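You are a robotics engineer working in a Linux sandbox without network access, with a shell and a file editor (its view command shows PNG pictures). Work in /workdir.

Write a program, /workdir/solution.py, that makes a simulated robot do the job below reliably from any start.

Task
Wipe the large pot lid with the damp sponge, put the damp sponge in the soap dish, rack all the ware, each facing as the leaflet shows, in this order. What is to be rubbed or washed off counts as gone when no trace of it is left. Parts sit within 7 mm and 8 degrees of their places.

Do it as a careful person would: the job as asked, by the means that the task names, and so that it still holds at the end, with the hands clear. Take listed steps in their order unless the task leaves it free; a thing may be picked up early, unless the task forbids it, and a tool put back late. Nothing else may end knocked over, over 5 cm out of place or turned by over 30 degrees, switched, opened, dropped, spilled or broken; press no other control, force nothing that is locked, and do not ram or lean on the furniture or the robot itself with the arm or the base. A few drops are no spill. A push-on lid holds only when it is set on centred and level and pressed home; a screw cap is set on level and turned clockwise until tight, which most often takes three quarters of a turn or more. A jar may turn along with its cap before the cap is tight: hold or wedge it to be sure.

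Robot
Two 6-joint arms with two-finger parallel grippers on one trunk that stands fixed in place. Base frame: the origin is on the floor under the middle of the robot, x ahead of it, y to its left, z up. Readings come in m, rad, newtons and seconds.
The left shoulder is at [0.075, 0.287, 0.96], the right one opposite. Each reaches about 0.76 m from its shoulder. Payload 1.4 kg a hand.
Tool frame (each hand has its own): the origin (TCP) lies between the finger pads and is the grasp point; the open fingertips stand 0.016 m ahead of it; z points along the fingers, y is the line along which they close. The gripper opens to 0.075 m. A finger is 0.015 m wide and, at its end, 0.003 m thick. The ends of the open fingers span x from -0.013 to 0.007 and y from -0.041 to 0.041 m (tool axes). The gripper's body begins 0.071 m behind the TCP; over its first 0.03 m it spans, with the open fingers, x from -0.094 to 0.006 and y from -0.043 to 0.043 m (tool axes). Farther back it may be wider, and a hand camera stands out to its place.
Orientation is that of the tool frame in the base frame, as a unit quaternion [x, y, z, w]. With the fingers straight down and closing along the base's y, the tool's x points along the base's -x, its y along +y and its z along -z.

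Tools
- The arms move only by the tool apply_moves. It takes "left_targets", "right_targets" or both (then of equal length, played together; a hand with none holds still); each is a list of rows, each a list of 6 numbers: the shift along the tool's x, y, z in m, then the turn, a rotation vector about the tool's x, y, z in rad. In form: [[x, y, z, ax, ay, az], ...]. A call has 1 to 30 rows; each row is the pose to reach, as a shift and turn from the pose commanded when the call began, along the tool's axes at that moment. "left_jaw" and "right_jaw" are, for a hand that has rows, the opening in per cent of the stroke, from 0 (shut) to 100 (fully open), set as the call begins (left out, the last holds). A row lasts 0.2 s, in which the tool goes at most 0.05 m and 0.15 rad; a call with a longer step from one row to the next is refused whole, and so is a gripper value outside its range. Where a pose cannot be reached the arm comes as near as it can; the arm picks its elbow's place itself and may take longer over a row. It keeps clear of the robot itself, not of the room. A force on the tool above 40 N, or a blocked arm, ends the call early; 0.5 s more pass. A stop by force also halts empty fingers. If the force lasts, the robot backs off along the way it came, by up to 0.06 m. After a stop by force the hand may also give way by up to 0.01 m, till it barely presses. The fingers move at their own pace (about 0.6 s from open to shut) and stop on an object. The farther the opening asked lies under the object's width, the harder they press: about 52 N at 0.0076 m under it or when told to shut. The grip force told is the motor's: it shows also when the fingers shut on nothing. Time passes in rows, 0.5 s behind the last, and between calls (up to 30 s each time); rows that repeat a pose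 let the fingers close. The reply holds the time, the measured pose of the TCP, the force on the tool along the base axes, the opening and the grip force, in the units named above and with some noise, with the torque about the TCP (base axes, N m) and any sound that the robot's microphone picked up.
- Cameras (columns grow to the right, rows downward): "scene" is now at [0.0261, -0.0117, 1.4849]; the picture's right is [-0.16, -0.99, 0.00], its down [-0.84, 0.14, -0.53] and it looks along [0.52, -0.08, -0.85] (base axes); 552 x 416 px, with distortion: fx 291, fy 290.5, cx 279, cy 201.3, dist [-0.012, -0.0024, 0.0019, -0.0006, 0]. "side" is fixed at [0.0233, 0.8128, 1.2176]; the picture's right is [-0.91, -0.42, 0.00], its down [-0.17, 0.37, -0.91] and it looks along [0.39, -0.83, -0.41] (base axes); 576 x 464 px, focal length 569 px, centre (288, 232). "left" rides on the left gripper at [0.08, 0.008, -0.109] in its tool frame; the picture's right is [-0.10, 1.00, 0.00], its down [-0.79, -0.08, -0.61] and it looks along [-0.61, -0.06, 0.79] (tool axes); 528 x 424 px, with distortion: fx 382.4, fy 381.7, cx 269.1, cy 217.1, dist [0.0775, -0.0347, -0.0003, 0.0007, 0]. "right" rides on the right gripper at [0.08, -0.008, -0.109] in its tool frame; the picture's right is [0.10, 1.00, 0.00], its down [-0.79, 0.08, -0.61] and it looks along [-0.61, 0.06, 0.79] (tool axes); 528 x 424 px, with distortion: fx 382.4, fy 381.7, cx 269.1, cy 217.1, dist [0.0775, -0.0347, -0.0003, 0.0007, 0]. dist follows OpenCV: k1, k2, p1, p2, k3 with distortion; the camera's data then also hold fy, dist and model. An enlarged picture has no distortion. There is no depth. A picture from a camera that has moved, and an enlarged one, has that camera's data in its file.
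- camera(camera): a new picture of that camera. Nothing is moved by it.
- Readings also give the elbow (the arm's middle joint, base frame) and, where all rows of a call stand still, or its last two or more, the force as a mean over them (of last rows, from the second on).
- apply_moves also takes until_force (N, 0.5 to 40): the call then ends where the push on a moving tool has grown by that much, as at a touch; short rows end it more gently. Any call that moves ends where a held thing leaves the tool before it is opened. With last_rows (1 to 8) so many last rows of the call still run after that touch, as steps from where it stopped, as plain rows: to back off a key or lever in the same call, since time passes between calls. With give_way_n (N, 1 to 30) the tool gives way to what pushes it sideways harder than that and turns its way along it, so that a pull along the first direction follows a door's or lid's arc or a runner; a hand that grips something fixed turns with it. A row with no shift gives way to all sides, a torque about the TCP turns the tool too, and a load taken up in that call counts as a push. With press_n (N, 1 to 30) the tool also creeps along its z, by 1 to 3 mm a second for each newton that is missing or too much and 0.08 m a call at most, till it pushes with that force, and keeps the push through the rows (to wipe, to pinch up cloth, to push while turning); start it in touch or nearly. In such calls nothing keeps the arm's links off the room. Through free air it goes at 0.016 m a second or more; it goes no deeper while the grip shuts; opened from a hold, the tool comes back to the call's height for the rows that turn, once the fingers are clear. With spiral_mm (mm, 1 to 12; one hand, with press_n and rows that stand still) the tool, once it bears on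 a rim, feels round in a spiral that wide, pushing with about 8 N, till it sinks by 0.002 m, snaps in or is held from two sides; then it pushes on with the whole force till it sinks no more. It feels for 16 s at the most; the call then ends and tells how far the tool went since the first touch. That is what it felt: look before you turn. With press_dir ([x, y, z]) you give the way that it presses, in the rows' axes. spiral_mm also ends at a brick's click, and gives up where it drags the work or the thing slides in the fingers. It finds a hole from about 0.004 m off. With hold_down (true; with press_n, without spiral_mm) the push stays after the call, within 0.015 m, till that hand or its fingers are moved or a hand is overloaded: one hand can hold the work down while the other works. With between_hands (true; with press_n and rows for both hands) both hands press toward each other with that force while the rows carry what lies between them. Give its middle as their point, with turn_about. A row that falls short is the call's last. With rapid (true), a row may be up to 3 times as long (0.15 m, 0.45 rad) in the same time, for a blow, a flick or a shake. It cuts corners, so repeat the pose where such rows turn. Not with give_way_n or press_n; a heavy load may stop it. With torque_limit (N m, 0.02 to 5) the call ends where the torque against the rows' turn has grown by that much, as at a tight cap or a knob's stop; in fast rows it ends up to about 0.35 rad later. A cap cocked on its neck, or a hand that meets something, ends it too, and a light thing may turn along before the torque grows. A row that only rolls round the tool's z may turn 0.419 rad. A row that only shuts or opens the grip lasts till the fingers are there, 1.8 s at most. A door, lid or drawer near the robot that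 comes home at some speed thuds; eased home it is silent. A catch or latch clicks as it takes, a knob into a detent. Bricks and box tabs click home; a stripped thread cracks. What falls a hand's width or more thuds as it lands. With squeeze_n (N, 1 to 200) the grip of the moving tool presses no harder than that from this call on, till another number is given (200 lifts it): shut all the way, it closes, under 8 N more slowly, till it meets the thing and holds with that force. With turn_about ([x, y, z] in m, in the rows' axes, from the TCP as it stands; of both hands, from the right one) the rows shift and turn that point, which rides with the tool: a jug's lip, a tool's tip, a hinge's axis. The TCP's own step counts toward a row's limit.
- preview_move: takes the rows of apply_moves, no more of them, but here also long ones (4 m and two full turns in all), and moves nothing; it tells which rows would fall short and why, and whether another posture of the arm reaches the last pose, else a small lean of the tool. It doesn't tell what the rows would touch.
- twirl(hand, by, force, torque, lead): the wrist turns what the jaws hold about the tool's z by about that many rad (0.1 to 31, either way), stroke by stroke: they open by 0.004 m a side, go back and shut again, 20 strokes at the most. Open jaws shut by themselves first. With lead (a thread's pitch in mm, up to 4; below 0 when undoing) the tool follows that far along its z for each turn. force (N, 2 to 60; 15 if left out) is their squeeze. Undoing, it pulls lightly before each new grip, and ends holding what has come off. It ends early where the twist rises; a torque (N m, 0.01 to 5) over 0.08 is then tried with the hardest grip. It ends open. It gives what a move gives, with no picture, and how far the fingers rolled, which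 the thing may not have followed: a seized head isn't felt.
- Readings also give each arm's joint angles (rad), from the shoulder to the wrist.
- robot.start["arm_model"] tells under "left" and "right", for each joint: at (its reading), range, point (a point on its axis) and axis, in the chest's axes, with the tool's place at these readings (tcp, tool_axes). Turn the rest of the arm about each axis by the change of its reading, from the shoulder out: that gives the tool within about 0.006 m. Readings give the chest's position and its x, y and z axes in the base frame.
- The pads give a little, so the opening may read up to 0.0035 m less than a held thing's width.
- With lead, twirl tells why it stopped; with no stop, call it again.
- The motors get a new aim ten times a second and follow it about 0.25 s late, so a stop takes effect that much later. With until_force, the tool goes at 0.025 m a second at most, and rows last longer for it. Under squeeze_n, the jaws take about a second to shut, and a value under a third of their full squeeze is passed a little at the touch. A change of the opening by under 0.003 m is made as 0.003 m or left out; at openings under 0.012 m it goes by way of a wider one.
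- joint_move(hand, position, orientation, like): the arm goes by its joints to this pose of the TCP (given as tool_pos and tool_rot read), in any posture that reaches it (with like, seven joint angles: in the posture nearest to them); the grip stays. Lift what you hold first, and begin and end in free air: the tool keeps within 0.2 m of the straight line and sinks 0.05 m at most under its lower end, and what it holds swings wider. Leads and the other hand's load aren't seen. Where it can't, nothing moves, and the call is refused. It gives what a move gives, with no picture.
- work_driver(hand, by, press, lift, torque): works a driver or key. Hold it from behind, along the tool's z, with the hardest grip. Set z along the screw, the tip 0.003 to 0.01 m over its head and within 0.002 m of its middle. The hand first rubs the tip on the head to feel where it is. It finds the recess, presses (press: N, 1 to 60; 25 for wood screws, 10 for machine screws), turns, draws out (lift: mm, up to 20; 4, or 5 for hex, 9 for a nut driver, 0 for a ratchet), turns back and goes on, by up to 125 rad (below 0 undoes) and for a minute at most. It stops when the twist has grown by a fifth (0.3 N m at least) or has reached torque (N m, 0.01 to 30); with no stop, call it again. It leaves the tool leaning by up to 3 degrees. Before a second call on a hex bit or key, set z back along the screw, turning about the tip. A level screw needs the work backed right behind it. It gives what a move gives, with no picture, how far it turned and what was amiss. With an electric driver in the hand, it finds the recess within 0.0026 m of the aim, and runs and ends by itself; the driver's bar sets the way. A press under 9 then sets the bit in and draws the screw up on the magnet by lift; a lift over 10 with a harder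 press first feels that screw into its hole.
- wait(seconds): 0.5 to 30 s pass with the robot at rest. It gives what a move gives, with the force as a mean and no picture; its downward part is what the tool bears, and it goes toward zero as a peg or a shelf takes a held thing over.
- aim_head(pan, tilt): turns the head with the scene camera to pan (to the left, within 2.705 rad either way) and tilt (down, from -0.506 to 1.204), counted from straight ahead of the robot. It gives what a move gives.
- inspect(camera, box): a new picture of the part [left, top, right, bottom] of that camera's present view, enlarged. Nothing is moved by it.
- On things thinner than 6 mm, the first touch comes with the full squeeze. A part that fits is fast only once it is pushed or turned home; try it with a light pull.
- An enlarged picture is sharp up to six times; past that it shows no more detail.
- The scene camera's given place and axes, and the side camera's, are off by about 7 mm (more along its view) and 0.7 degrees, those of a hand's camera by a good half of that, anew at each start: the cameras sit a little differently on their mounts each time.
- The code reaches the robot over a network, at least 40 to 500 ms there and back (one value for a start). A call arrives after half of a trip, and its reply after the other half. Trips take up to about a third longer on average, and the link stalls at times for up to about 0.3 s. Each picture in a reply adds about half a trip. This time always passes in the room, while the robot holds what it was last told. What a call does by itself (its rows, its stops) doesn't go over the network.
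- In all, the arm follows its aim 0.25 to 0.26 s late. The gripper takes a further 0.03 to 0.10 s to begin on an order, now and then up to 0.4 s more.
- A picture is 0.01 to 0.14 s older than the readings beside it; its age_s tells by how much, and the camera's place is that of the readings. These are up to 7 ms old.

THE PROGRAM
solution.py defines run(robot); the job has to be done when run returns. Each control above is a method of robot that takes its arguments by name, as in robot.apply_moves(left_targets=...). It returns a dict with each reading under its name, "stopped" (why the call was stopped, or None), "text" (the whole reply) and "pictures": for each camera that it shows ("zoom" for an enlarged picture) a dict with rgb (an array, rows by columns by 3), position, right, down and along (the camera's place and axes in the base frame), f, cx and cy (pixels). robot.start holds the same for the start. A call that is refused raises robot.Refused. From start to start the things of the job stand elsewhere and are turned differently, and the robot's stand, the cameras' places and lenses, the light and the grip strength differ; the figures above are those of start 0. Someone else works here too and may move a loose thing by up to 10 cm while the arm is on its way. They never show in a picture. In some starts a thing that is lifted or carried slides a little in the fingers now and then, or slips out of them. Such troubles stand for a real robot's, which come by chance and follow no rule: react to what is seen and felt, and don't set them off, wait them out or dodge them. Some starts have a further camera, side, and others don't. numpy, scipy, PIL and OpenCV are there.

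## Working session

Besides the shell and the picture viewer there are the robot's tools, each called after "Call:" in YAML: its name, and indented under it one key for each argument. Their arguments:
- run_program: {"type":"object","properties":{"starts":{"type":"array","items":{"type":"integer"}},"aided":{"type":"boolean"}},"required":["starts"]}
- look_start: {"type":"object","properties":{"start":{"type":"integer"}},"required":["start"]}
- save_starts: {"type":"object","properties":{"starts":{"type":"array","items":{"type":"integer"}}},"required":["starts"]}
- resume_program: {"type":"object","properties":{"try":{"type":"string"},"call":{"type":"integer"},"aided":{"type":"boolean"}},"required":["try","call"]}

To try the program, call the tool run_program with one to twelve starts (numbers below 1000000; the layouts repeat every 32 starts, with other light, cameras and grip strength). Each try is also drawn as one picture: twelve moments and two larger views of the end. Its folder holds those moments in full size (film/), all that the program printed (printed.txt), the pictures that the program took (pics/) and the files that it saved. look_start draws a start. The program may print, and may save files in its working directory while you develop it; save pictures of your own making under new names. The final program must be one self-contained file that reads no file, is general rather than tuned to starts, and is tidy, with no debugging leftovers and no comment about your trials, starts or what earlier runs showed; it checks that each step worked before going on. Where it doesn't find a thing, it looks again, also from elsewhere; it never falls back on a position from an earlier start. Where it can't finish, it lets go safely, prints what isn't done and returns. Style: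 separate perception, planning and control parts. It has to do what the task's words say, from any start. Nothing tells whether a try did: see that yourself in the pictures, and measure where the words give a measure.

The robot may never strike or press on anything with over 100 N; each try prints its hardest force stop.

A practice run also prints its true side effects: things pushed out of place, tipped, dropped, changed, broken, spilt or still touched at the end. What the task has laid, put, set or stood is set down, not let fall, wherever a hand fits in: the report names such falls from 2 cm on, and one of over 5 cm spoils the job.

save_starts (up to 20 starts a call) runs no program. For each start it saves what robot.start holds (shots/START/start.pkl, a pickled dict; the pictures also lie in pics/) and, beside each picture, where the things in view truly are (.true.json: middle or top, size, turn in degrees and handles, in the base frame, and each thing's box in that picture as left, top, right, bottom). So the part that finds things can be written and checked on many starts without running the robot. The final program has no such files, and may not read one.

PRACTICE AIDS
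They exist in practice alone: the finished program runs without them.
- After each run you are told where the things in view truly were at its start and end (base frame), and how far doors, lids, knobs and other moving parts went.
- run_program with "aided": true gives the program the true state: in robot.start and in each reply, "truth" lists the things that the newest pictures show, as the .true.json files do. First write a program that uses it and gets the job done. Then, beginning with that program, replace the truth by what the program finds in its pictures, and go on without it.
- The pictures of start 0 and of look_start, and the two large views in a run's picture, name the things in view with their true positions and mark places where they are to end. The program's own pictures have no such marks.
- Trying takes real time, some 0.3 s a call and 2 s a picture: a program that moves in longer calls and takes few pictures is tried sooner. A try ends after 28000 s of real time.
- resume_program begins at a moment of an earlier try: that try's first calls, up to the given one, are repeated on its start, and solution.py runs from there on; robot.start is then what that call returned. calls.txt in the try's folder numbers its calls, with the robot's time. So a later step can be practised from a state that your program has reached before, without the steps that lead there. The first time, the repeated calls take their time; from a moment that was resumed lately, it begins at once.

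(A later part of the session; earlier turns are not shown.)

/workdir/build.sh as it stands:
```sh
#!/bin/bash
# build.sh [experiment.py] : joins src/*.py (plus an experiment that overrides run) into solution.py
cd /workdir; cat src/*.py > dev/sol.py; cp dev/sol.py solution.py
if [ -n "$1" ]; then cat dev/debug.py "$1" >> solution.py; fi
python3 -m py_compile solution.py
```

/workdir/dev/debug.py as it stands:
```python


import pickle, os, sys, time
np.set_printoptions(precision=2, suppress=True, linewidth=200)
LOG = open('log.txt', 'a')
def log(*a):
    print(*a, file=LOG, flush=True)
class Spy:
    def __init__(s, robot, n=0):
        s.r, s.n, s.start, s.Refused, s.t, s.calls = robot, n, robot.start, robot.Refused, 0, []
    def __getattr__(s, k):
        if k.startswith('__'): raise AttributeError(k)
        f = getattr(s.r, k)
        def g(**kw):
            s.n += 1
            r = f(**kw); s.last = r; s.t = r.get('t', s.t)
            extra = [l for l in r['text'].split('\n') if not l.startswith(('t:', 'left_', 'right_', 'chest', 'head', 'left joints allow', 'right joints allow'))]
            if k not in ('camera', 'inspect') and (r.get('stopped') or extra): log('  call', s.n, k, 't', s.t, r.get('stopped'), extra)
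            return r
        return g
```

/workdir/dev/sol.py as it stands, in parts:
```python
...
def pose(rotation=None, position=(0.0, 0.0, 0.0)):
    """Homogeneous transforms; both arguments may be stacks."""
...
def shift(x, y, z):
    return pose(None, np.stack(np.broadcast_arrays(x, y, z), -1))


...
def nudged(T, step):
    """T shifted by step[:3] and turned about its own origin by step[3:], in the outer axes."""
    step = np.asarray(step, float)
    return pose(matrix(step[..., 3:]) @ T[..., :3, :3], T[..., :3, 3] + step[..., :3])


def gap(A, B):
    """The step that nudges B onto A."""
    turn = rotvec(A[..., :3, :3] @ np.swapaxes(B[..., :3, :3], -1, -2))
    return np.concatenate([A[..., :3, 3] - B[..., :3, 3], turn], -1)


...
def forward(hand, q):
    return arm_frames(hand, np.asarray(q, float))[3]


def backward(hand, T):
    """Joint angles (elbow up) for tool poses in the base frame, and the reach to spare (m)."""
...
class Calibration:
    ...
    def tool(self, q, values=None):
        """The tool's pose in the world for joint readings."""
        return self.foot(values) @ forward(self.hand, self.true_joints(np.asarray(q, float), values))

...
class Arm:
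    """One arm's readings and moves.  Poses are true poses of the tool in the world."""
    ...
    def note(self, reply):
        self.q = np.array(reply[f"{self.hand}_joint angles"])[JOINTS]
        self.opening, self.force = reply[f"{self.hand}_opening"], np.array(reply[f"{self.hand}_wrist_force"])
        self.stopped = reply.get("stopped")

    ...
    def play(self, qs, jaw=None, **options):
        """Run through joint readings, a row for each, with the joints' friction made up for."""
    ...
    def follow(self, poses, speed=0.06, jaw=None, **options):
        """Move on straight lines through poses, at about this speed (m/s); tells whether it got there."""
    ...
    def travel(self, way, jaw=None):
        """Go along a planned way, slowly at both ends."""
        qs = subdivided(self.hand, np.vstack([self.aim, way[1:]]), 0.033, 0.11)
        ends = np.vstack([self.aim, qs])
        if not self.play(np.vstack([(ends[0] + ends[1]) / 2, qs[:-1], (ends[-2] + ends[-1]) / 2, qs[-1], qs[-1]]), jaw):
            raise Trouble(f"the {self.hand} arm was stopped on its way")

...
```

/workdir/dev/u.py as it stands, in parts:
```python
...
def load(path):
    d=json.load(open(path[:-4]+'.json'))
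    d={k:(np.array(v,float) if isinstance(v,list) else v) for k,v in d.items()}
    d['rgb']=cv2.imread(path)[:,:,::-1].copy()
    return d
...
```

```bash
cd /workdir; for s in 0 16 18; do cut -c1-230 runs/010_start$s/log.txt; done
```

```text
left (array([ 0.83,  1.16, -0.62,  0.88,  1.55, -3.  ]), 0.028722047805786133)
right (array([-0.33, -0.17, -1.57,  1.94,  2.46, -3.  ]), 0.04329419136047363)
rack [ 605.37 -127.95    0.  ] -0.13806731556173796 [ 0.    0.    0.   18.99 13.37 -0.13] 0.7478142817842414
left 0 e [ 1.62  3.27  0.78  7.52 -3.15  6.45] e2 [ 1.97  0.07  4.62 -3.23 -8.95  4.35] 0.03 (0.95, 1122, array([-23.23,   6.35,  10.14,  -1.81, -50.77,  -8.54]))
left 1 e [ 0.83 -0.22  4.06 -3.18 -9.84  0.71] e2 [-0.74 -0.4  -0.3   1.48  1.72  2.38] 0.01 (0.96, 1218, array([-3.7 ,  0.43,  2.05,  4.42, -8.61, -3.84]))
left 2 e [-1.8  -0.75 -2.05  3.6   6.06 -1.21] e2 [-0.01 -0.06 -0.21  4.45  0.03 -1.41] 0.01 (0.91, 1221, array([-1.31,  0.98,  3.25, -0.48, -2.77,  2.1 ]))
left 3 e [-1.18  2.63 -2.18  0.66  9.29  1.96] e2 [-0.69  0.12  0.59 -0.1  -0.55  4.45] 0.01 (0.96, 1169, array([ 1.89, -2.41,  1.02, -1.67, -3.22, -3.75]))
left 4 e [-1.21  1.46  0.04 -0.77 11.27  6.82] e2 [-0.24 -0.01 -0.66  0.24 -0.96  0.33] 0.01 (0.98, 1190, array([-1.17, -0.49,  0.69,  2.36,  0.73,  0.02]))
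left 5 e [ 0.71 -2.04  0.13 -4.94 -8.73 -2.55] e2 [-2.34  1.63 -2.93  8.89  6.81 -1.17] 0.01 (0.96, 1219, array([ 0.25,  0.44, -0.4 ,  4.57, -3.48, -1.86]))
left 6 e [ 11.81  -9.32  10.77  -4.18 -13.95   2.64] e2 [  22.78  -20.94   55.88  -86.21 -110.37    0.63] 0.01 (0.98, 1079, array([-1.52,  0.48,  1.1 , -2.6 ,  1.26, -3.24]))
left 7 e [ -13.5    13.73   29.94  -95.99 -109.41    5.22] e2 [-0.36  0.69 -0.94  1.16  1.24 -0.98] 0.01 (0.98, 1051, array([2.48, 0.53, 0.07, 2.56, 1.24, 4.35]))
left 0.9897959183673469 [-25.17   9.49   5.75   5.27 -13.22  -0.46   1.04  -2.74  -1.29 -34.22  11.46 -13.34  -0.     0.72   1.01   4.96  14.12  -0.     1.05  -2.     1.7   -0.78   1.33   4.81]
right 0 e [ 1.54  1.55  0.91  1.81 -3.47 -1.87] e2 [-0.04  0.51 -0.62 -1.71 -1.34  0.59] 0.28 (0.86, 1018, array([-20.3 ,  14.67,   9.88,  -4.05, -22.4 ,  -4.16]))
right 1 e [  1.67   0.3    1.58   2.77 -11.18   4.84] e2 [-0.67  0.14  0.01  3.8   4.82 -2.87] 0.01 (0.96, 882, array([ 0.8 , -0.99,  1.84,  2.4 , -0.42, -0.47]))
right 2 e [-0.27 -0.64 -1.02 -3.73  4.25 -4.98] e2 [-0.29 -0.31 -0.32 -1.31  2.84 -4.25] 0.01 (0.97, 864, array([-2.31,  0.95,  3.36, -0.93, -2.55,  5.27]))
right 3 e [-1.52  0.01 -1.58  1.56  7.58 -3.56] e2 [-1.5  -0.64 -1.53  2.92  8.07 -3.15] 0.01 (0.92, 868, array([-0.69, -3.71,  0.8 ,  1.79,  2.65, -0.03]))
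right 4 e [-1.74 -0.06 -3.66  3.66 10.37 -8.56] e2 [ 1.65  1.14  3.55  8.66 -9.77 -2.34] 0.01 (0.93, 1053, array([ 0.41,  0.09,  1.63,  2.12, -7.12, -1.04]))
right 5 e [ 0.98  1.06  1.87  3.18 -4.19 -3.71] e2 [ 0.02 -0.75  0.61 -1.19 -0.07 -0.99] 0.01 (0.99, 577, array([ -2.84,  -2.65,  -2.35,   4.86, -10.04,   4.29]))
right 6 e [ 0.5  -0.04  3.74  5.11 -2.19 -5.45] e2 [ 1.45 -0.57  0.63  3.59 -4.5  -2.1 ] 0.01 (0.98, 1377, array([-0.58, -4.03, -2.62,  3.56, -9.59,  0.42]))
right 7 e [ 2.7  -0.85  1.63  1.91 -9.07 -6.49] e2 [ 0.27 -0.29  0.21 -2.33  0.96 -1.74] 0.01 (0.99, 439, array([-1.78,  2.01, -0.22, -2.2 , -0.39,  4.86]))
right 0.9947368421052631 [-14.39   8.05   7.19 -10.69 -12.68   2.29   5.15  -4.27   9.24 -13.49  -3.5   15.51  -0.     0.2    1.08   1.4   18.22  -0.     2.95  -0.68  -1.99  -0.56  -1.47  -2.26]
left (array([-0.32,  3.34,  0.14,  7.75, -2.42,  1.99]), 0.3153688907623291)
right (array([-1.03, -0.26, -0.12,  4.36, -1.95, -0.99]), 0.03714919090270996)
rack [ 689.7  -112.56    0.  ] -0.3437983089710184 [ 0.    0.    0.   10.7   8.22 -0.04] 0.7384604005389499
left 0 e [ 0.53 -0.48  0.69  6.08  2.28  3.85] e2 [ 0.53 -0.48  0.69  6.08  2.28  3.85] 0.03 (0.93, 1233, array([-5.19, -0.92, -1.15, 42.05, 23.86,  8.6 ]))
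left 1 e [ 1.1  -0.66  5.38  0.06 -3.71 -2.92] e2 [-0.33  0.55 -0.24  0.13 -0.3  -7.74] 0.01 (0.92, 1215, array([-1.53,  1.  , -5.7 ,  0.17, 28.79, -2.4 ]))
left 2 e [ -3.29   0.92  -1.05   2.58  -5.48 -10.14] e2 [ 0.85 -0.87  0.54 -3.23 -2.86  0.46] 0.01 (0.94, 1113, array([  8.79,  -6.64,  12.71,   4.18, -26.38,   0.31]))
left 3 e [  4.37   0.5    4.6   -4.35 -17.64   0.18] e2 [ 1.45  0.55  2.02 -2.52 -4.15  1.3 ] 0.01 (0.87, 1192, array([-1.95,  3.48, -3.13,  1.6 ,  5.73, -1.99]))
left 4 e [-0.84  0.96  1.01 -2.46  5.72 -4.22] e2 [ 0.11  0.68 -0.91  0.63  5.14  5.42] 0.01 (0.95, 1168, array([ 1.84,  2.98, -3.54, -2.12,  1.37, -4.23]))
left 5 e [-1.35  1.9  -1.71  2.47  9.53  4.42] e2 [-2.81  0.16 -4.3   4.04 13.23  0.47] 0.01 (0.99, 1242, array([-2.22, -1.27, -0.78,  0.61, -0.35, -2.96]))
left 6 e [-2.51  3.32 -5.54  7.24 10.92  9.02] e2 [-0.89  1.89 -2.3   7.33  3.99  2.37] 0.01 (0.99, 946, array([ 0.7 ,  1.78,  0.11,  2.39,  4.63, -1.57]))
left 7 e [  0.45  -1.03   4.43 -10.59 -12.91  -3.65] e2 [-0.45  0.33 -0.77 -3.7  -0.21  2.19] 0.01 (0.98, 1060, array([-0.44, -0.88, -2.78,  4.55,  1.12, -0.98]))
left 0.9947089947089947 [  5.8   -5.85  -3.67   9.62 -16.25  -1.79   4.05  18.08   4.54  39.94  20.89   8.64  -0.    -0.31   0.18   9.59  14.24  -0.     5.11   2.    -0.99   7.84  -1.86   1.19]
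right 0 e [-1.79 -1.44  0.39 -1.09  5.34 -2.09] e2 [-1.11 -0.62 -0.89 -1.51  7.28 -2.03] 0.28 (0.98, 1042, array([ -6.22,  -8.32,   3.11, -38.5 ,  -4.47,   2.19]))
right 1 e [-0.67 -0.39  0.34  2.32 -1.98 -1.26] e2 [-0.67 -0.39  0.34  2.32 -1.98 -1.26] 0.01 (0.95, 757, array([ 3.94,  0.5 , -0.83,  2.63,  5.12,  3.28]))
right 2 e [ 1.67  0.55 -0.11 -1.01  2.49 -0.43] e2 [-0.14 -1.47 -0.49 -2.3   1.73 -0.22] 0.01 (0.98, 868, array([-1.54, -0.15,  1.46,  0.8 , -6.36, -5.25]))
right 3 e [ -2.62  -2.3   -4.75 -11.59  20.15   1.05] e2 [-1.42 -0.33 -4.12 -3.93 14.51 -3.4 ] 0.01 (0.96, 1176, array([ 0.42,  1.11,  1.85, -1.74, -4.84, -0.55]))
right 4 e [-2.14 -0.58 -1.44 -8.04  6.42  0.36] e2 [ 2.76  0.7   2.82  5.7  -7.51 -0.52] 0.01 (0.96, 1234, array([ 0.32, -0.73, -0.76,  1.4 ,  2.57, -2.93]))
right 5 e [ 0.28 -1.8  -1.68 -1.72  4.71 -2.06] e2 [-0.39  0.35 -0.18 -1.44  0.77  1.97] 0.01 (0.96, 710, array([-3.81, -0.21, -1.57,  0.79, -3.21,  3.43]))
right 6 e [-2.39  1.22  1.77  4.94 -5.08 -1.6 ] e2 [-1.15  0.58 -1.55 -1.06  2.4   2.71] 0.01 (0.97, 1148, array([-2.25, -0.74, -2.33,  0.79, -1.39,  3.62]))
right 7 e [ 0.05  0.5  -0.32  3.52 -5.35 -4.9 ] e2 [ 0.05  0.5  -0.32  3.52 -5.35 -4.9 ] 0.01 (0.99, 661, array([ 0.12, -0.75, -1.37,  0.59, -1.12, -1.57]))
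right 0.9842931937172775 [-1.61 -5.6  -2.78 -6.41 -7.2   3.23  7.27 -0.59 -1.26 10.47 26.95 -2.67  0.    0.2   1.29  5.8  -3.62  0.    3.28 -4.46 -1.6  -0.13  8.27  0.5 ]
left (array([-1.47, -0.63,  1.5 ,  0.79, -0.69,  2.  ]), 0.02643418312072754)
right (array([-0.83, -1.26, -1.16, -3.74,  0.69, -1.  ]), 0.04737496376037598)
rack [659.08 -15.32   0.  ] -172.92888117870703 [ 0.    0.    0.    1.34 -2.86  0.  ] 0.7510682719170606
left 0 e [-0.26  1.29 -1.75  7.1   0.15 -0.15] e2 [  2.1   -2.24   4.94  -8.04 -15.73  -2.75] 0.02 (0.94, 1016, array([  3.45,  17.06,  15.12,   2.77, -11.51,  18.73]))
left 1 e [  6.98  -3.69   7.5  -11.98 -21.97   4.84] e2 [  5.6   -0.97   5.43  -9.29 -19.41   2.73] 0.01 (0.92, 891, array([-2.84, -1.35, -0.44, -0.47,  3.55, -0.05]))
left 2 e [ 1.43 -0.44  1.13 -4.27 -4.27 -1.76] e2 [ 0.9   0.66  0.63  3.03 -1.54 -0.96] 0.01 (0.95, 760, array([ 1.78, -4.95, -1.46, -6.11,  5.56,  7.8 ]))
left 3 e [  3.64  -0.1    5.41  -2.7  -13.58  -0.42] e2 [ 0.09  0.52  0.75 -0.2   1.09  2.06] 0.01 (0.96, 894, array([ 1.06,  1.3 , -0.74, 11.59, -3.87, -2.63]))
left 4 e [ 0.99  0.2   1.36 -3.45 -8.62  0.19] e2 [ 1.76 -1.48  2.85 -0.19 -9.93 -0.18] 0.01 (0.93, 835, array([ 0.46,  1.67,  1.27,  3.28, -1.64, -7.98]))
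left 5 e [ 1.88  0.75  1.69 -3.02 -8.38  7.01] e2 [-0.41  0.86 -0.12  1.84  3.04 -1.62] 0.01 (0.98, 651, array([ 0.49, -0.43,  1.47,  3.17,  0.23, -0.66]))
left 6 e [-0.49  1.2  -0.93  0.08  0.71 -0.31] e2 [-1.31  0.39 -3.88  2.67  1.68  0.72] 0.01 (0.95, 549, array([ 0.72,  2.08,  1.96,  3.12,  1.53, -1.89]))
left 7 e [-2.13 -0.69 -5.42  6.43  4.67 -1.5 ] e2 [ 0.24  0.82  0.81 -1.3   2.41  1.77] 0.01 (0.92, 979, array([-1.09, -0.24, -1.6 , -2.42, -2.08,  1.64]))
left 0.9948717948717949 [  3.47 -14.48   7.93   1.41 -20.13   3.47  -7.79  -1.6    2.34  15.08 -16.34  15.77   0.     1.18   0.73   5.73  10.81   0.    -0.87  -4.62  -0.81  -1.42   3.16   0.98]
right 0 e [-0.54 -0.54 -1.03 -0.08  5.12 -1.28] e2 [ 3.38 -0.66  3.06  5.26 -9.34 -0.5 ] 0.23 (0.95, 1389, array([  2.07,  30.09,  12.66, -11.32,   2.4 ,  55.63]))
right 1 e [  2.43   1.83   4.34   4.65 -11.31   2.7 ] e2 [ 0.2   0.46  0.39 -0.52 -2.13  0.62] 0.01 (0.93, 1201, array([-0.51,  2.26, -0.88,  3.36, -0.37,  7.74]))
right 2 e [ 0.75  1.69  0.71 -2.65 -4.08  9.1 ] e2 [ 0.44 -1.41  0.69  0.44  0.89 -0.81] 0.01 (0.93, 863, array([-2.73,  2.59, -1.11,  0.29,  6.29,  0.32]))
right 3 e [  3.37  -0.45   8.13   6.38 -23.02   3.  ] e2 [ 1.07  0.16  1.65  1.89 -7.74  5.56] 0.01 (0.9, 1035, array([-1.74, -0.58,  3.09, -6.5 ,  4.2 ,  1.8 ]))
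right 4 e [  2.72   2.1    4.92   5.51 -17.1    3.77] e2 [ 0.17 -0.25 -0.03 -3.05  3.12 -0.59] 0.01 (0.92, 1190, array([-0.74, -0.84, -3.99, -4.54, -3.4 ,  5.35]))
right 5 e [-0.04 -1.98 -3.25 -3.77  9.81 -2.31] e2 [  2.97   1.11   5.17   5.04 -11.62  -2.6 ] 0.01 (0.94, 870, array([ 0.2 , -1.7 ,  0.67,  3.14,  5.73, -1.21]))
right 6 e [  0.93  -1.75   1.02  -3.05  -1.61 -10.45] e2 [ 0.34  0.49  0.76  2.94 -2.05 -3.58] 0.01 (0.94, 1024, array([ 1.34, -2.  , -1.53,  2.65,  5.79,  5.69]))
right 7 e [ 0.58 -0.1  -0.27  6.49  1.89  7.17] e2 [ 0.58 -0.1  -0.27  6.49  1.89  7.17] 0.01 (0.96, 704, array([ 0.1 ,  1.13, -1.52,  3.81,  2.3 ,  0.12]))
right 0.9894179894179894 [  4.25 -15.38   9.76   3.69 -24.46  -2.3   -5.17  17.75   2.23   7.32 -40.74 -58.    -0.     0.77  -0.22   7.84  27.09  -0.     3.99  -5.86  -2.89   5.02   1.69  -0.01]
```

```bash
cd /workdir/dev; cat > t15.py <<'E'
from sol import *
import pickle,sys
np.set_printoptions(precision=0,suppress=True,linewidth=200,sign=' ')
d=pickle.load(open(sys.argv[1],'rb'))
last={}
for h,aim,cmd,q,lead,trim in d['J']:
    p=last.get(h)
    if p: print(h[0],'q',' '.join('%5.2f'%x for x in q),'| dcmd',' '.join('%5d'%x for x in (cmd-p[0])*1000),'| dq',' '.join('%5d'%x for x in (q-p[1])*1000),'| cmd-q',' '.join('%4d'%x for x in (cmd-q)*1000),'| err',' '.join('%4d'%x for x in (aim-q)*1000))
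    last[h]=(cmd,q)
E
python3 t15.py ../runs/010_start0/data.pkl; python3 t15.py ../runs/010_start18/data.pkl | head -45
```

```text
l q  0.67  0.76  0.76  1.14  1.67 -1.09 | dcmd  1720   541  -763  -243   102 -1042 | dq  1724   545  -762  -250    96 -1042 | cmd-q   -3    5  -10   14    0  -10 | err   -4    1   -5    5    8   -1
l q  0.66  0.77  0.75  1.15  1.68 -1.10 | dcmd    -6     1    -5     5    24    -1 | dq    -9     5   -14    10    10    -3 | cmd-q    0    2   -1    8   12   -9 | err    4   -3    8   -5   -2    1
l q  0.67  0.76  0.77  1.15  1.68 -1.10 | dcmd     6   -10    18   -16    -8     4 | dq     7    -3    16     0     1     0 | cmd-q    0   -4    1   -7    2   -4 | err   -2    0   -7   -5   -3    1
l q  0.67  0.76  0.76  1.14  1.68 -1.09 | dcmd    -4    -1   -17   -12   -11     4 | dq    -3    -4    -7   -10    -1     2 | cmd-q   -1   -1   -8   -9   -7   -2 | err    0    3    0    5   -2    0
l q  0.67  0.76  0.78  1.14  1.67 -1.10 | dcmd     2    10     0    16    -5    -1 | dq     2    -2    25    -5    -6    -2 | cmd-q   -1   10  -33   12   -6   -1 | err   -1    5  -25   10    4    1
l q  0.66  0.70  1.28  0.41  1.54 -1.88 | dcmd    -9   -78   527  -746  -126  -790 | dq    -9   -61   494  -720  -126  -781 | cmd-q   -1   -6    0  -13   -7   -9 | err    0   -4   -1   -3    3   -1
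l q  0.66  0.69  1.28  0.41  1.54 -1.88 | dcmd     0    -4    -3    -3    10    -1 | dq    -2    -5     0    -7     0    -5 | cmd-q    1   -6   -3  -10    2   -6 | err    2    0   -1    3    3    3
l q  0.54  0.36  1.98 -0.06  1.41 -1.57 | dcmd  -119  -332   706  -468  -137   330 | dq  -120  -332   701  -469  -129   314 | cmd-q    2   -6    2   -9   -5    9 | err    3    0    1    4    1    1
l q  0.54  0.36  1.98 -0.06  1.41 -1.56 | dcmd     5     2     1    12     5     1 | dq     3     0     4     0     0     4 | cmd-q    4   -3    0    3    0    6 | err    0    0   -2    4    1   -3
l q  0.67  0.27  1.71  0.59  1.62  0.61 | dcmd   126   -91  -268   660   215  2178 | dq   133   -86  -269   653   209  2175 | cmd-q   -1   -8    1   10    6    9 | err   -5   -2    8    1   -6    0
l q  0.67  0.27  1.73  0.60  1.62  0.61 | dcmd    -7    -2    18     1   -19     0 | dq    -5    -4    16     5    -2     3 | cmd-q   -3   -6    4    6  -10    6 | err    0    1   -7   -3   -4   -3
l q  0.66  0.27  1.72  0.60  1.61  0.62 | dcmd     0     5   -17   -11    -9    -9 | dq    -4     0   -10     2   -14     2 | cmd-q    0   -1   -1   -7   -6   -4 | err    3    1    3   -5    9   -5
l q  0.67  0.27  1.72  0.59  1.61  0.61 | dcmd     5     5    11   -16    27   -15 | dq     2     5     2    -7     6   -10 | cmd-q    3   -1    7  -16   15   -9 | err    1   -3    1    1    3    4
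l q  0.62  0.65  1.19  0.78  1.49  1.06 | dcmd   -50   376  -545   216  -151   470 | dq   -44   374  -536   190  -125   452 | cmd-q   -2    1   -1   10  -10    9 | err   -2   -1    0    9   -3    7
l q  0.62  0.65  1.18  0.80  1.48  1.06 | dcmd    -2    -4     0     9    -3     7 | dq    -3     0    -5    14    -5     6 | cmd-q   -1   -3    4    5   -9    9 | err    0   -1    5   -4    1    0
l q  0.83  0.86  0.68  1.19  1.72  0.42 | dcmd   218   211  -501   380   254  -662 | dq   214   210  -504   391   235  -643 | cmd-q    2   -2    7   -4   10  -10 | err    2   -3    9  -15    2   -1
l q  0.84  0.85  0.70  1.16  1.72  0.41 | dcmd     2   -11    19   -33     2    -1 | dq     5    -7    24   -28     4    -7 | cmd-q    0   -6    1  -10    9   -4 | err   -2    3  -15   12   -1    5
l q  0.83  0.85  0.67  1.17  1.72  0.42 | dcmd    -4     9   -25    30    -3    17 | dq    -4     2   -25    14     2     4 | cmd-q    0    1    1    6    4    9 | err    1    1   10   -1   -3    1
l q  0.84  0.85  0.70  1.17  1.72  0.43 | dcmd     3     2    20    -3    -9     5 | dq     2    -2    23     0    -2     9 | cmd-q    1    5   -2    3   -2    5 | err    0    3  -13   -1   -1   -7
l q  0.83  0.86  0.66  1.18  1.72  0.42 | dcmd    -1     3   -23    -3    -3   -21 | dq    -2    10   -34     2    -2    -7 | cmd-q    1   -1    8   -2   -3   -9 | err    1   -6   21   -3    0    0
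l q  0.73  1.06  0.33  1.28  1.64  1.94 | dcmd  -103   244  -450   151   -79  1539 | dq  -100   196  -333   102   -78  1523 | cmd-q    0   47 -108   46   -5    7 | err    0   41  -95   40    6    0
l q  0.73  1.06  0.35  1.26  1.65  1.95 | dcmd     0    41   -50    40    20    -1 | dq    -2     0    20   -14     4     2 | cmd-q    1   89 -179  101   10    3 | err    1   41 -116   54    1   -2
l q  0.73  1.06  0.39  1.27  1.66  1.94 | dcmd     3    41   -49    50     5    -7 | dq     4     2    36     8     9    -2 | cmd-q    1  128 -265  143    6   -1 | err   -2   38 -152   46   -7    0
l q  0.73  1.05  0.42  1.28  1.65  1.94 | dcmd    -4    38   -50    46   -21    -1 | dq    -2    -4    36     6    -2     0 | cmd-q    0  172 -352  184  -12   -2 | err    0   43 -189   40   -5    0
l q  0.73  1.05  0.47  1.27  1.64  1.94 | dcmd     0    43   -49    40    -8     1 | dq    -2    -3    44    -6   -16     0 | cmd-q    1  219 -446  230   -5   -1 | err    1   46 -233   46   10    0
l q  0.74  0.41  1.80  0.35  1.74  1.92 | dcmd     4  -865  1783 -1170   115   -36 | dq     6  -643  1337  -925   102   -28 | cmd-q    0   -2    0  -14    7   -9 | err   -1 -166  202 -180    5    3
l q  0.73  0.36  1.85  0.30  1.74  1.92 | dcmd    -3   -50    49   -49     5    10 | dq    -2   -46    47   -44     4     0 | cmd-q   -1   -5    3  -19    9    0 | err    0 -119  155 -135    1    2
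l q  0.74  0.31  1.90  0.26  1.75  1.92 | dcmd     2   -49    50   -49     1     7 | dq     3   -50    48   -46     5     2 | cmd-q   -1   -4    4  -22    5    5 | err   -2  -68  106  -88   -3    0
l q  0.74  0.26  1.96  0.20  1.75  1.92 | dcmd    -3   -49    50   -50   -10     1 | dq    -1   -48    56   -57    -2     2 | cmd-q   -4   -5   -2  -14   -2    4 | err   -1  -19   49  -30   -1   -1
l q  0.74  0.24  2.00  0.17  1.75  1.92 | dcmd    -1   -19    49   -30    -4    -4 | dq     0   -19    46   -28     0     0 | cmd-q   -5   -5    0  -16   -6    0 | err   -1    0    3   -1   -1   -1
l q -0.97  0.26  1.48  1.43  1.56  0.04 | dcmd -1705    22  -518  1280  -186 -1883 | dq -1710    19  -522  1263  -185 -1876 | cmd-q    0   -2    4    1   -8   -7 | err    4   -4   16   -2    5    0
r q  0.34  0.53  1.08  1.29  1.64  0.04 | dcmd  1612   194  -305  -122    91   115 | dq  1607   199  -298  -129    74   113 | cmd-q    3    2   -8   12    9   12 | err    2    6  -13    3    0    3
r q  0.34  0.54  1.04  1.31  1.65  0.05 | dcmd     2    14   -23     3     0     3 | dq     3    18   -37    16     4     4 | cmd-q    2   -1    5    0    5   11 | err    0  -11   23  -12   -3   -1
r q  0.34  0.53  1.08  1.29  1.65  0.05 | dcmd    -2   -19    33   -30   -10    -3 | dq     0   -18    39   -20     0     0 | cmd-q    0   -3    0  -10   -5    8 | err    0    6  -15    8   -3   -1
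r q  0.34  0.53  1.07  1.29  1.64  0.05 | dcmd    -1    14   -25    24   -10    -3 | dq     0     4   -16     2    -6     0 | cmd-q   -1    6   -8   11  -10    5 | err    0    2    0    5    2   -1
r q  0.34  0.53  1.06  1.30  1.64  0.04 | dcmd     0     2     2     6     7    -3 | dq    -3     3    -3     9     0    -2 | cmd-q    0    5   -2    9   -3    4 | err    2    0    3   -3    2    0
r q  0.50  0.20  1.78  0.67  1.69 -0.64 | dcmd   157  -341   720  -662    56  -700 | dq   157  -330   713  -637    49  -682 | cmd-q    0   -6    5  -15    4  -14 | err    0   -4    3  -10    0   -6
r q  0.50  0.20  1.78  0.65  1.70 -0.65 | dcmd    -2    -4     3   -10     0    -6 | dq     0    -5     6   -16     4   -11 | cmd-q   -3   -5    2  -10    0  -10 | err    0    0   -2    5   -4    4
r q  0.18 -0.06  2.39  0.03  1.43 -1.80 | dcmd  -316  -257   606  -622  -271 -1152 | dq  -319  -260   604  -621  -264 -1150 | cmd-q   -1   -3    4  -12   -7  -12 | err    1    2   -1    3    6    2
r q  0.18 -0.06  2.39  0.03  1.43 -1.80 | dcmd     3     7    -3    10    19     7 | dq     0     2     0     0     2     0 | cmd-q    1    2    0   -2   10   -3 | err    1    0   -1    3    4    3
r q -0.01  0.65  0.94  1.27  1.30 -1.96 | dcmd  -186   717 -1451  1253  -149  -167 | dq  -183   715 -1449  1242  -131  -163 | cmd-q   -1    4   -1    8   -7   -8 | err    0    0    4    2    0    3
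r q -0.01  0.66  0.95  1.28  1.30 -1.96 | dcmd     0     0    13     2     0    11 | dq     0     2     9     5    -3     0 | cmd-q   -1    1    2    5   -5    3 | err    0   -2   -4   -2    2    3
r q -0.00  0.66  0.93  1.28  1.30 -1.95 | dcmd     0    -6   -13    -7     7    11 | dq     2     2   -18     4     1     8 | cmd-q   -3   -7    8   -7    0    6 | err   -2   -4   14   -7    1   -5
r q -0.01  0.65  0.96  1.26  1.30 -1.96 | dcmd    -2    -7    24   -20     4   -15 | dq    -4   -10    30   -18     2    -2 | cmd-q   -1   -4    1   -8    3   -7 | err    1    5  -16   11    0   -3
r q -0.00  0.65  0.94  1.27  1.30 -1.96 | dcmd     3    13   -26    29    -1    -8 | dq     4     5   -19     6     2    -4 | cmd-q   -1    3   -5   13    0  -10 | err   -2    0    2    4   -2    1
r q  0.44  1.07  0.50  1.24  1.64 -1.07 | dcmd   444   421  -436   -56   349   914 | dq   443   421  -443   -31   339   887 | cmd-q    0    3    2  -10    8   15 | err    0    0   10   -2   -4   10
r q  0.44  1.08  0.50  1.23  1.65 -1.06 | dcmd    -1     0    20    -2   -14    10 | dq     0     9     6    -5     2    14 | cmd-q   -1   -4   16   -8   -7   11 | err    0   -8    4    2   -6   -3
r q  0.44  1.06  0.53  1.23  1.63 -1.06 | dcmd    -1   -16     4     8   -15   -11 | dq    -2   -19    31    -2   -14     0 | cmd-q    0   -2   -9    2   -9    0 | err    1   10  -26    5    7   -3
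r q  0.44  1.07  0.50  1.24  1.64 -1.06 | dcmd     3    18   -36    17    21   -11 | dq     2     7   -37     8     5     0 | cmd-q    0    9   -9   12    7  -10 | err    0    3   10   -2    2   -2
r q  0.44  1.08  0.52  1.24  1.64 -1.06 | dcmd    -1     3    20    -6     5    -5 | dq     0     4    20    -1     4    -6 | cmd-q    0    7   -9    6    8  -10 | err    0   -1   -9   -1   -2    3
r q  0.06  0.47  1.40  0.95  1.34  1.31 | dcmd  -382  -616   885  -300  -321  2400 | dq  -384  -608   878  -288  -304  2379 | cmd-q    0    0   -2   -5   -7   11 | err    1   -1   -3   -1    0    6
r q  0.06  0.47  1.40  0.94  1.33  1.32 | dcmd     3    -1    -9    -1     0     6 | dq     2     0     0    -4    -2     6 | cmd-q    1    0  -10   -3   -6   10 | err   -1    0   -2    2    1    0
r q  0.60  0.41  1.49  0.80  1.73  1.71 | dcmd   543   -61    90  -136   411   395 | dq   542   -58    90  -140   395   389 | cmd-q    1   -3  -10    1    9   16 | err    0   -3   -7    7    0    5
r q  0.60  0.41  1.47  0.81  1.73  1.72 | dcmd    -2    -3   -17    21    -1     5 | dq    -2     0   -19     7     1     7 | cmd-q    0   -7   -8   16    6   15 | err    1   -3   11    0   -1   -1
r q  0.60  0.40  1.49  0.81  1.73  1.72 | dcmd     2    -3    21     0    -4    -4 | dq     4    -9    19     2     0     4 | cmd-q    0   -1   -6   14    1    6 | err   -2    6   -7   -2   -1   -5
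r q  0.60  0.41  1.46  0.82  1.73  1.72 | dcmd    -4    14   -17    -8    -4   -16 | dq    -5     9   -21     6     0    -2 | cmd-q    0    3   -2    0   -3   -7 | err    2   -3   13   -8   -1   -3
r q  0.60  0.41  1.48  0.82  1.73  1.72 | dcmd     4   -11    23   -18    -4    -7 | dq     5    -2    11    -2    -1    -3 | cmd-q   -1   -5   10  -16   -7  -12 | err   -2   -1    2   -6    0    0
r q  0.14  0.20  2.16  0.04  1.45  1.72 | dcmd  -466  -200   683  -782  -286    30 | dq  -465  -204   689  -779  -282     8 | cmd-q   -1   -2    4  -18  -10   10 | err   -1    1   -2   -9    3    3
r q  0.14  0.21  2.16  0.02  1.45  1.73 | dcmd    -1     5    -7    -9     9     3 | dq    -2     2     0   -12     0     4 | cmd-q   -1    0   -2  -14   -1   10 | err    0    0   -2    3    3    0
r q -1.24  0.41  1.31  1.44  1.58 -0.04 | dcmd -1378   197  -853  1436   144 -1795 | dq -1379   200  -857  1412   135 -1773 | cmd-q    0   -3    1    9    7  -12 | err    1   -8    6   10    0   -4
l q  0.43  0.84  0.59  1.32  1.50  0.03 | dcmd  1482   615  -910   -72   -60    95 | dq  1476   616  -927   -60   -66    79 | cmd-q    1   -1   12    0   -3    6 | err    0   -5   17   -8    5   -2
l q  0.43  0.84  0.60  1.33  1.51  0.03 | dcmd     0   -13    27   -24    17    -7 | dq     0     0     9     1     4    -2 | cmd-q    1  -15   30  -24   10    1 | err    0   -5    8   -9    1    0
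l q  0.43  0.84  0.62  1.32  1.51  0.03 | dcmd     0    -5     8   -10     5    -1 | dq     0    -5    16    -8     2     0 | cmd-q    1  -16   22  -27   13    0 | err    0    0   -7   -1   -1    0
l q  0.43  0.83  0.60  1.31  1.51  0.03 | dcmd     0     0   -17    -1    -3    -1 | dq     1    -7   -18   -11     4     0 | cmd-q    0  -10   22  -17    6    0 | err    0    6   10    9   -5    0
l q  0.43  0.84  0.63  1.32  1.51  0.03 | dcmd    -2    14    20    27   -15    -1 | dq    -3     5    30     9    -4     0 | cmd-q    0   -1   12    1   -4   -1 | err    2    1  -19    0   -1    0
l q  0.40  0.60  1.38  0.59  1.48 -0.02 | dcmd   -31  -242   740  -743   -32   -46 | dq   -29  -239   749  -723   -30   -41 | cmd-q    0   -4    3  -19   -5   -6 | err    1    5  -29   -1    1    6
l q  0.40  0.60  1.35  0.58  1.48 -0.01 | dcmd     3    13   -39    -1     3    18 | dq     2     5   -35   -12     2     2 | cmd-q    0    3    0   -8   -4   10 | err    0    0    6   10    0    4
l q  0.40  0.60  1.36  0.59  1.48 -0.01 | dcmd    -2     0    16    28    -2     9 | dq    -2     0    14     7    -2     9 | cmd-q    0    3    1   12   -4   11 | err    1    0   -8    3    1   -4
l q  0.40  0.60  1.34  0.60  1.48 -0.00 | dcmd     2     0   -18     3     3   -14 | dq     2     2   -18     9     2     2 | cmd-q    0    2    1    7   -2   -4 | err    0   -1   10   -5    0   -6
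l q  0.40  0.60  1.37  0.60  1.48 -0.01 | dcmd    -2    -4    20   -16    -2   -15 | dq     2    -2    24     2     0    -7 | cmd-q   -4    0   -2  -11   -5  -12 | err   -2    0  -14   -7    0    0
l q  0.53  0.82  1.20  0.31  1.62 -1.47 | dcmd   132   219  -163  -288   149 -1462 | dq   129   214  -163  -285   136 -1461 | cmd-q    0    3   -1  -14    8  -14 | err   -1    1   -3   -3   -3   -1
l q  0.53  0.82  1.20  0.31  1.62 -1.48 | dcmd    -3     1    -3    -3    -9    -1 | dq    -4     2    -2    -3    -2    -4 | cmd-q    0    3   -3  -15    0  -11 | err    2    0   -1    0   -1    2
l q  0.53  0.82  1.20  0.30  1.62 -1.48 | dcmd     4    -1    -1     0    -3     8 | dq     4     0    -2    -9     0     0 | cmd-q    0    1   -2   -7   -3   -2 | err   -1    0    0    8   -1    2
l q  0.53  0.82  1.20  0.30  1.62 -1.48 | dcmd    -3    -1     1    24    -3     8 | dq    -4     0     0     0     0     0 | cmd-q    0    0   -1   16   -7    5 | err    2    0    0    8   -1    2
l q  0.53  0.82  1.20  0.31  1.61 -1.47 | dcmd     4    -1     1     9    -3     8 | dq     4    -2     4     5    -2     7 | cmd-q    1    0   -4   21   -9    7 | err   -1    1   -4    3    0   -4
l q  0.31  0.56  1.29  0.72  1.36 -1.59 | dcmd  -219  -260    85   415  -258  -141 | dq  -217  -256    90   416  -254  -125 | cmd-q   -1   -3  -10   21  -13   -8 | err   -1    2  -18    2    0   -2
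l q  0.31  0.56  1.27  0.73  1.36 -1.59 | dcmd    -1     7   -28     2     0    -2 | dq    -3     2   -26    12    -4    -2 | cmd-q    0    2  -12   11   -8   -9 | err    1    0    7   -9    4    0
l q  0.31  0.56  1.28  0.73  1.36 -1.59 | dcmd     3     1    17   -27    12     0 | dq     2     1     9    -7     2     0 | cmd-q    1    1   -3   -9    1   -9 | err    0   -1   -1   -2    2    0
l q  0.31  0.56  1.27  0.72  1.36 -1.60 | dcmd    -2    -4    -3    -2     6     0 | dq    -2    -1    -6    -4     2    -2 | cmd-q    0    0   -1   -7    6   -8 | err    1    0    4    1    0    1
l q  0.31  0.56  1.28  0.72  1.36 -1.60 | dcmd     2     1     7     4     0     3 | dq     2     0     8    -3     0     0 | cmd-q    1    0   -3    0    6   -4 | err    0    0   -4    4    0    1
l q  0.41  0.39  1.92  0.00  1.60 -1.73 | dcmd    93  -175   649  -739   245  -133 | dq    94  -169   642  -721   242  -129 | cmd-q    0   -5    4  -19   10   -9 | err   -1   -1    3  -11    0    0
l q  0.40  0.39  1.93 -0.02  1.60 -1.73 | dcmd    -3    -1     3   -11    -2     0 | dq    -4     0     6   -17    -2    -2 | cmd-q    1   -7    1  -13   10   -8 | err    2   -1   -3    5    1    1
l q  0.41  0.39  1.93 -0.02  1.61 -1.73 | dcmd     4    -1   -10    16     2     3 | dq     4    -4     0    -1     6     0 | cmd-q    2   -4   -7    5    7   -4 | err   -1    2   -2    7   -4    1
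l q  0.41  0.39  1.92 -0.02  1.60 -1.73 | dcmd    -3     7    -5    14   -14     3 | dq     0     0   -11     2    -2     0 | cmd-q   -1    2   -2   16   -4   -1 | err   -1    2    8    4   -2    1
l q  0.40  0.39  1.93 -0.01  1.60 -1.73 | dcmd    -1     5    18     4    -8     3 | dq    -4     2    14     9    -7     2 | cmd-q    1    6    2   12   -5    0 | err    2    0   -5   -4    4    0
l q  0.62  0.30  1.68  0.55  1.77  1.69 | dcmd   216  -100  -253   554   193  3430 | dq   218   -89  -250   557   177  3415 | cmd-q    0   -4   -1    9    9   15 | err   -1   -2    1   -6    4    3
l q  0.61  0.29  1.69  0.55  1.78  1.70 | dcmd    -3    -2     4   -20     4     3 | dq    -6    -7     9    -2     2     6 | cmd-q    1    0   -5   -8   12   11 | err    4    4   -7   -4    2   -3
l q  0.62  0.30  1.68  0.54  1.78  1.70 | dcmd     6    12   -10    -9     2   -11 | dq     6     5    -7    -9     5     0 | cmd-q    1    6   -8   -8   10    1 | err   -1    0    0    4   -2   -2
l q  0.44  0.71  1.33  0.43  1.61  1.89 | dcmd  -184   407  -343  -121  -193   200 | dq  -182   409  -351  -113  -175   191 | cmd-q    0    4    0  -17   -7    9 | err   -1   -2    7   -4   -1   -1
l q  0.44  0.71  1.36  0.41  1.61  1.89 | dcmd    -1    -7    17    -4    -1    -5 | dq     0    -2    24   -16     0     0 | cmd-q   -2    0   -7   -5   -8    4 | err   -1    0  -16   11   -1   -1
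l q  0.44  0.71  1.33  0.41  1.61  1.89 | dcmd    -1    -1   -26    29    -1    -5 | dq     0     0   -21     4     0     0 | cmd-q   -4   -2  -12   19  -10    0 | err   -1    0    4    7   -1   -1
l q  0.44  0.70  1.35  0.42  1.60  1.89 | dcmd    -1    -1    14     7    -1    -5 | dq    -2    -2    14     5    -2     0 | cmd-q   -4   -1  -12   22   -9   -5 | err    0    1   -9    2    0   -1
l q  0.43  0.71  1.32  0.43  1.60  1.89 | dcmd     0     4   -18     2     1    -5 | dq    -1     2   -24    14    -2    -2 | cmd-q   -3    0   -6   10   -6   -8 | err    1    0   14  -11    2    0
l q  0.56  0.89  0.87  0.90  1.69  1.95 | dcmd   128   185  -454   464   105    76 | dq   124   181  -457   464    86    62 | cmd-q    1    4   -3   11   12    5 | err    4    0   18  -10    3    0
l q  0.56  0.89  0.89  0.89  1.69  1.95 | dcmd     4    -1    28   -28     3     0 | dq     1     0    23    -3     2     0 | cmd-q    4    2    2  -13   13    6 | err    3    0   -4   -7    1    0
l q  0.56  0.89  0.89  0.88  1.69  1.95 | dcmd     3    -1   -13    -7     1     0 | dq     3     0    -5   -11     2     2 | cmd-q    3    1   -5  -10   13    5 | err    0    0    0    3    0   -1
l q  0.56  0.89  0.89  0.88  1.70  1.95 | dcmd    -2    -1     1    10     0    -3 | dq    -1    -1     7    -2     2    -2 | cmd-q    2    0  -10    1    9    3 | err    1    0   -6    5   -3    0
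l q  0.56  0.89  0.89  0.88  1.70  1.95 | dcmd     2     1    -8    16    -9     2 | dq     2     0    -2     0     0     0 | cmd-q    2    1  -17   18    1    6 | err   -1    0   -4    5   -2    0
l q -1.05  0.27  1.47  1.39  1.61 -0.09 | dcmd -1626  -619   587   503   -99 -2054 | dq -1617  -615   576   506   -88 -2035 | cmd-q   -6   -2   -6   14  -10  -12 | err   -9    1   -3    1   -2    0
r q  0.23  0.67  0.86  1.26  1.43  0.18 | dcmd  1504   330  -524  -156  -145   236 | dq  1501   337  -522  -165  -143   253 | cmd-q    0   -2   -4   11  -10   -8 | err   -1    1    0    2   -1    0
r q  0.23  0.67  0.85  1.27  1.43  0.18 | dcmd    -3     4     2     2    -1     1 | dq    -2     3    -7     8     0    -2 | cmd-q   -1    0    5    4  -11   -5 | err    0   -1    7   -6   -1    2
r q  0.23  0.67  0.88  1.27  1.42  0.18 | dcmd     2    -4    16   -19    -1     7 | dq     2    -1    24    -4    -4     0 | cmd-q   -1   -4   -2  -10   -8    1 | err   -1    0  -16   -2    2    2
r q  0.23  0.67  0.85  1.26  1.42  0.18 | dcmd    -2     0   -26    -7     8     7 | dq    -4     0   -30    -6     0     2 | cmd-q    0   -4    1  -11    0    6 | err    2    0   13    4    2    0
r q  0.24  0.66  0.89  1.26  1.43  0.19 | dcmd     4     0    23    13     8     1 | dq     6    -9    39    -2     7     3 | cmd-q   -2    3  -13    4    2    5 | err   -4    8  -25    6   -4   -2
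r q  0.54  0.51  1.56  0.48  1.78 -0.02 | dcmd   311  -162   687  -789   366  -222 | dq   306  -152   671  -773   355  -212 | cmd-q    3   -6    2  -12   13   -5 | err    1   -2   -9    0    0   -2
```

```bash
cd /workdir; cat > dev/e2.py <<'E'
def run(robot):
    robot=Spy(robot)
    base=shift(0,0,-0.742)
    a=Arm(robot,'left',base);a.FRICTION=np.zeros(6)
    def show(tag):
        T=pose(Rotation.from_quat(robot.last['left_tool_rot']).as_matrix(),robot.last['left_tool_pos'])
        log('%-8s t %.1f'%(tag,robot.t),'cmd-q',' '.join('%4d'%x for x in (a.command-a.q)*1000),' T',' '.join('%5.1f'%x for x in gap(forward('left',a.command),T)*1000),robot.last['left_wrist_force'])
    for q in ([0.3,0.6,1.0,1.1,1.6,0.0],[0.3,0.4,1.8,0.2,1.3,0.5]):
        q=np.array(q);a.travel([a.aim,q]);show('travel')
        for i in range(3): a.note(robot.wait(seconds=0.5));show('wait')
        for i in range(3): a.play([q]);show('zero')
        for d in (Z,X):
          for n in (1,4):
            for s in (1,1,1,1,-1,-1,-1,-1):
                T=nudged(forward('left',a.aim),np.r_[d*0.002*s,0,0,0]);q2=backward('left',T)[0]
                a.play(np.linspace(a.aim,q2,n+1)[1:]);show('%s%+d n%d'%('z' if d[2] else 'x',s,n))
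            a.note(robot.wait(seconds=1));show('wait')
        for s in (1,-1,1,-1):
            for sp in (0.06,0.015):
                a.follow([shift(0,0,0.015*s)@a.calibration.tool(a.aim)],sp);show('z%+d %.3f'%(15*s,sp))
E
./build.sh dev/e2.py
```

```text
(no output)
```

Call:
run_program:
  starts: [0]

```text
start 0: the program ran to its end; ended at 129 s after 102 calls; force stops 0; side effects: none; picture: runs/011_start0/film.png
truly, at the start (base frame, m): 
truly, at the end (base frame, m):
```

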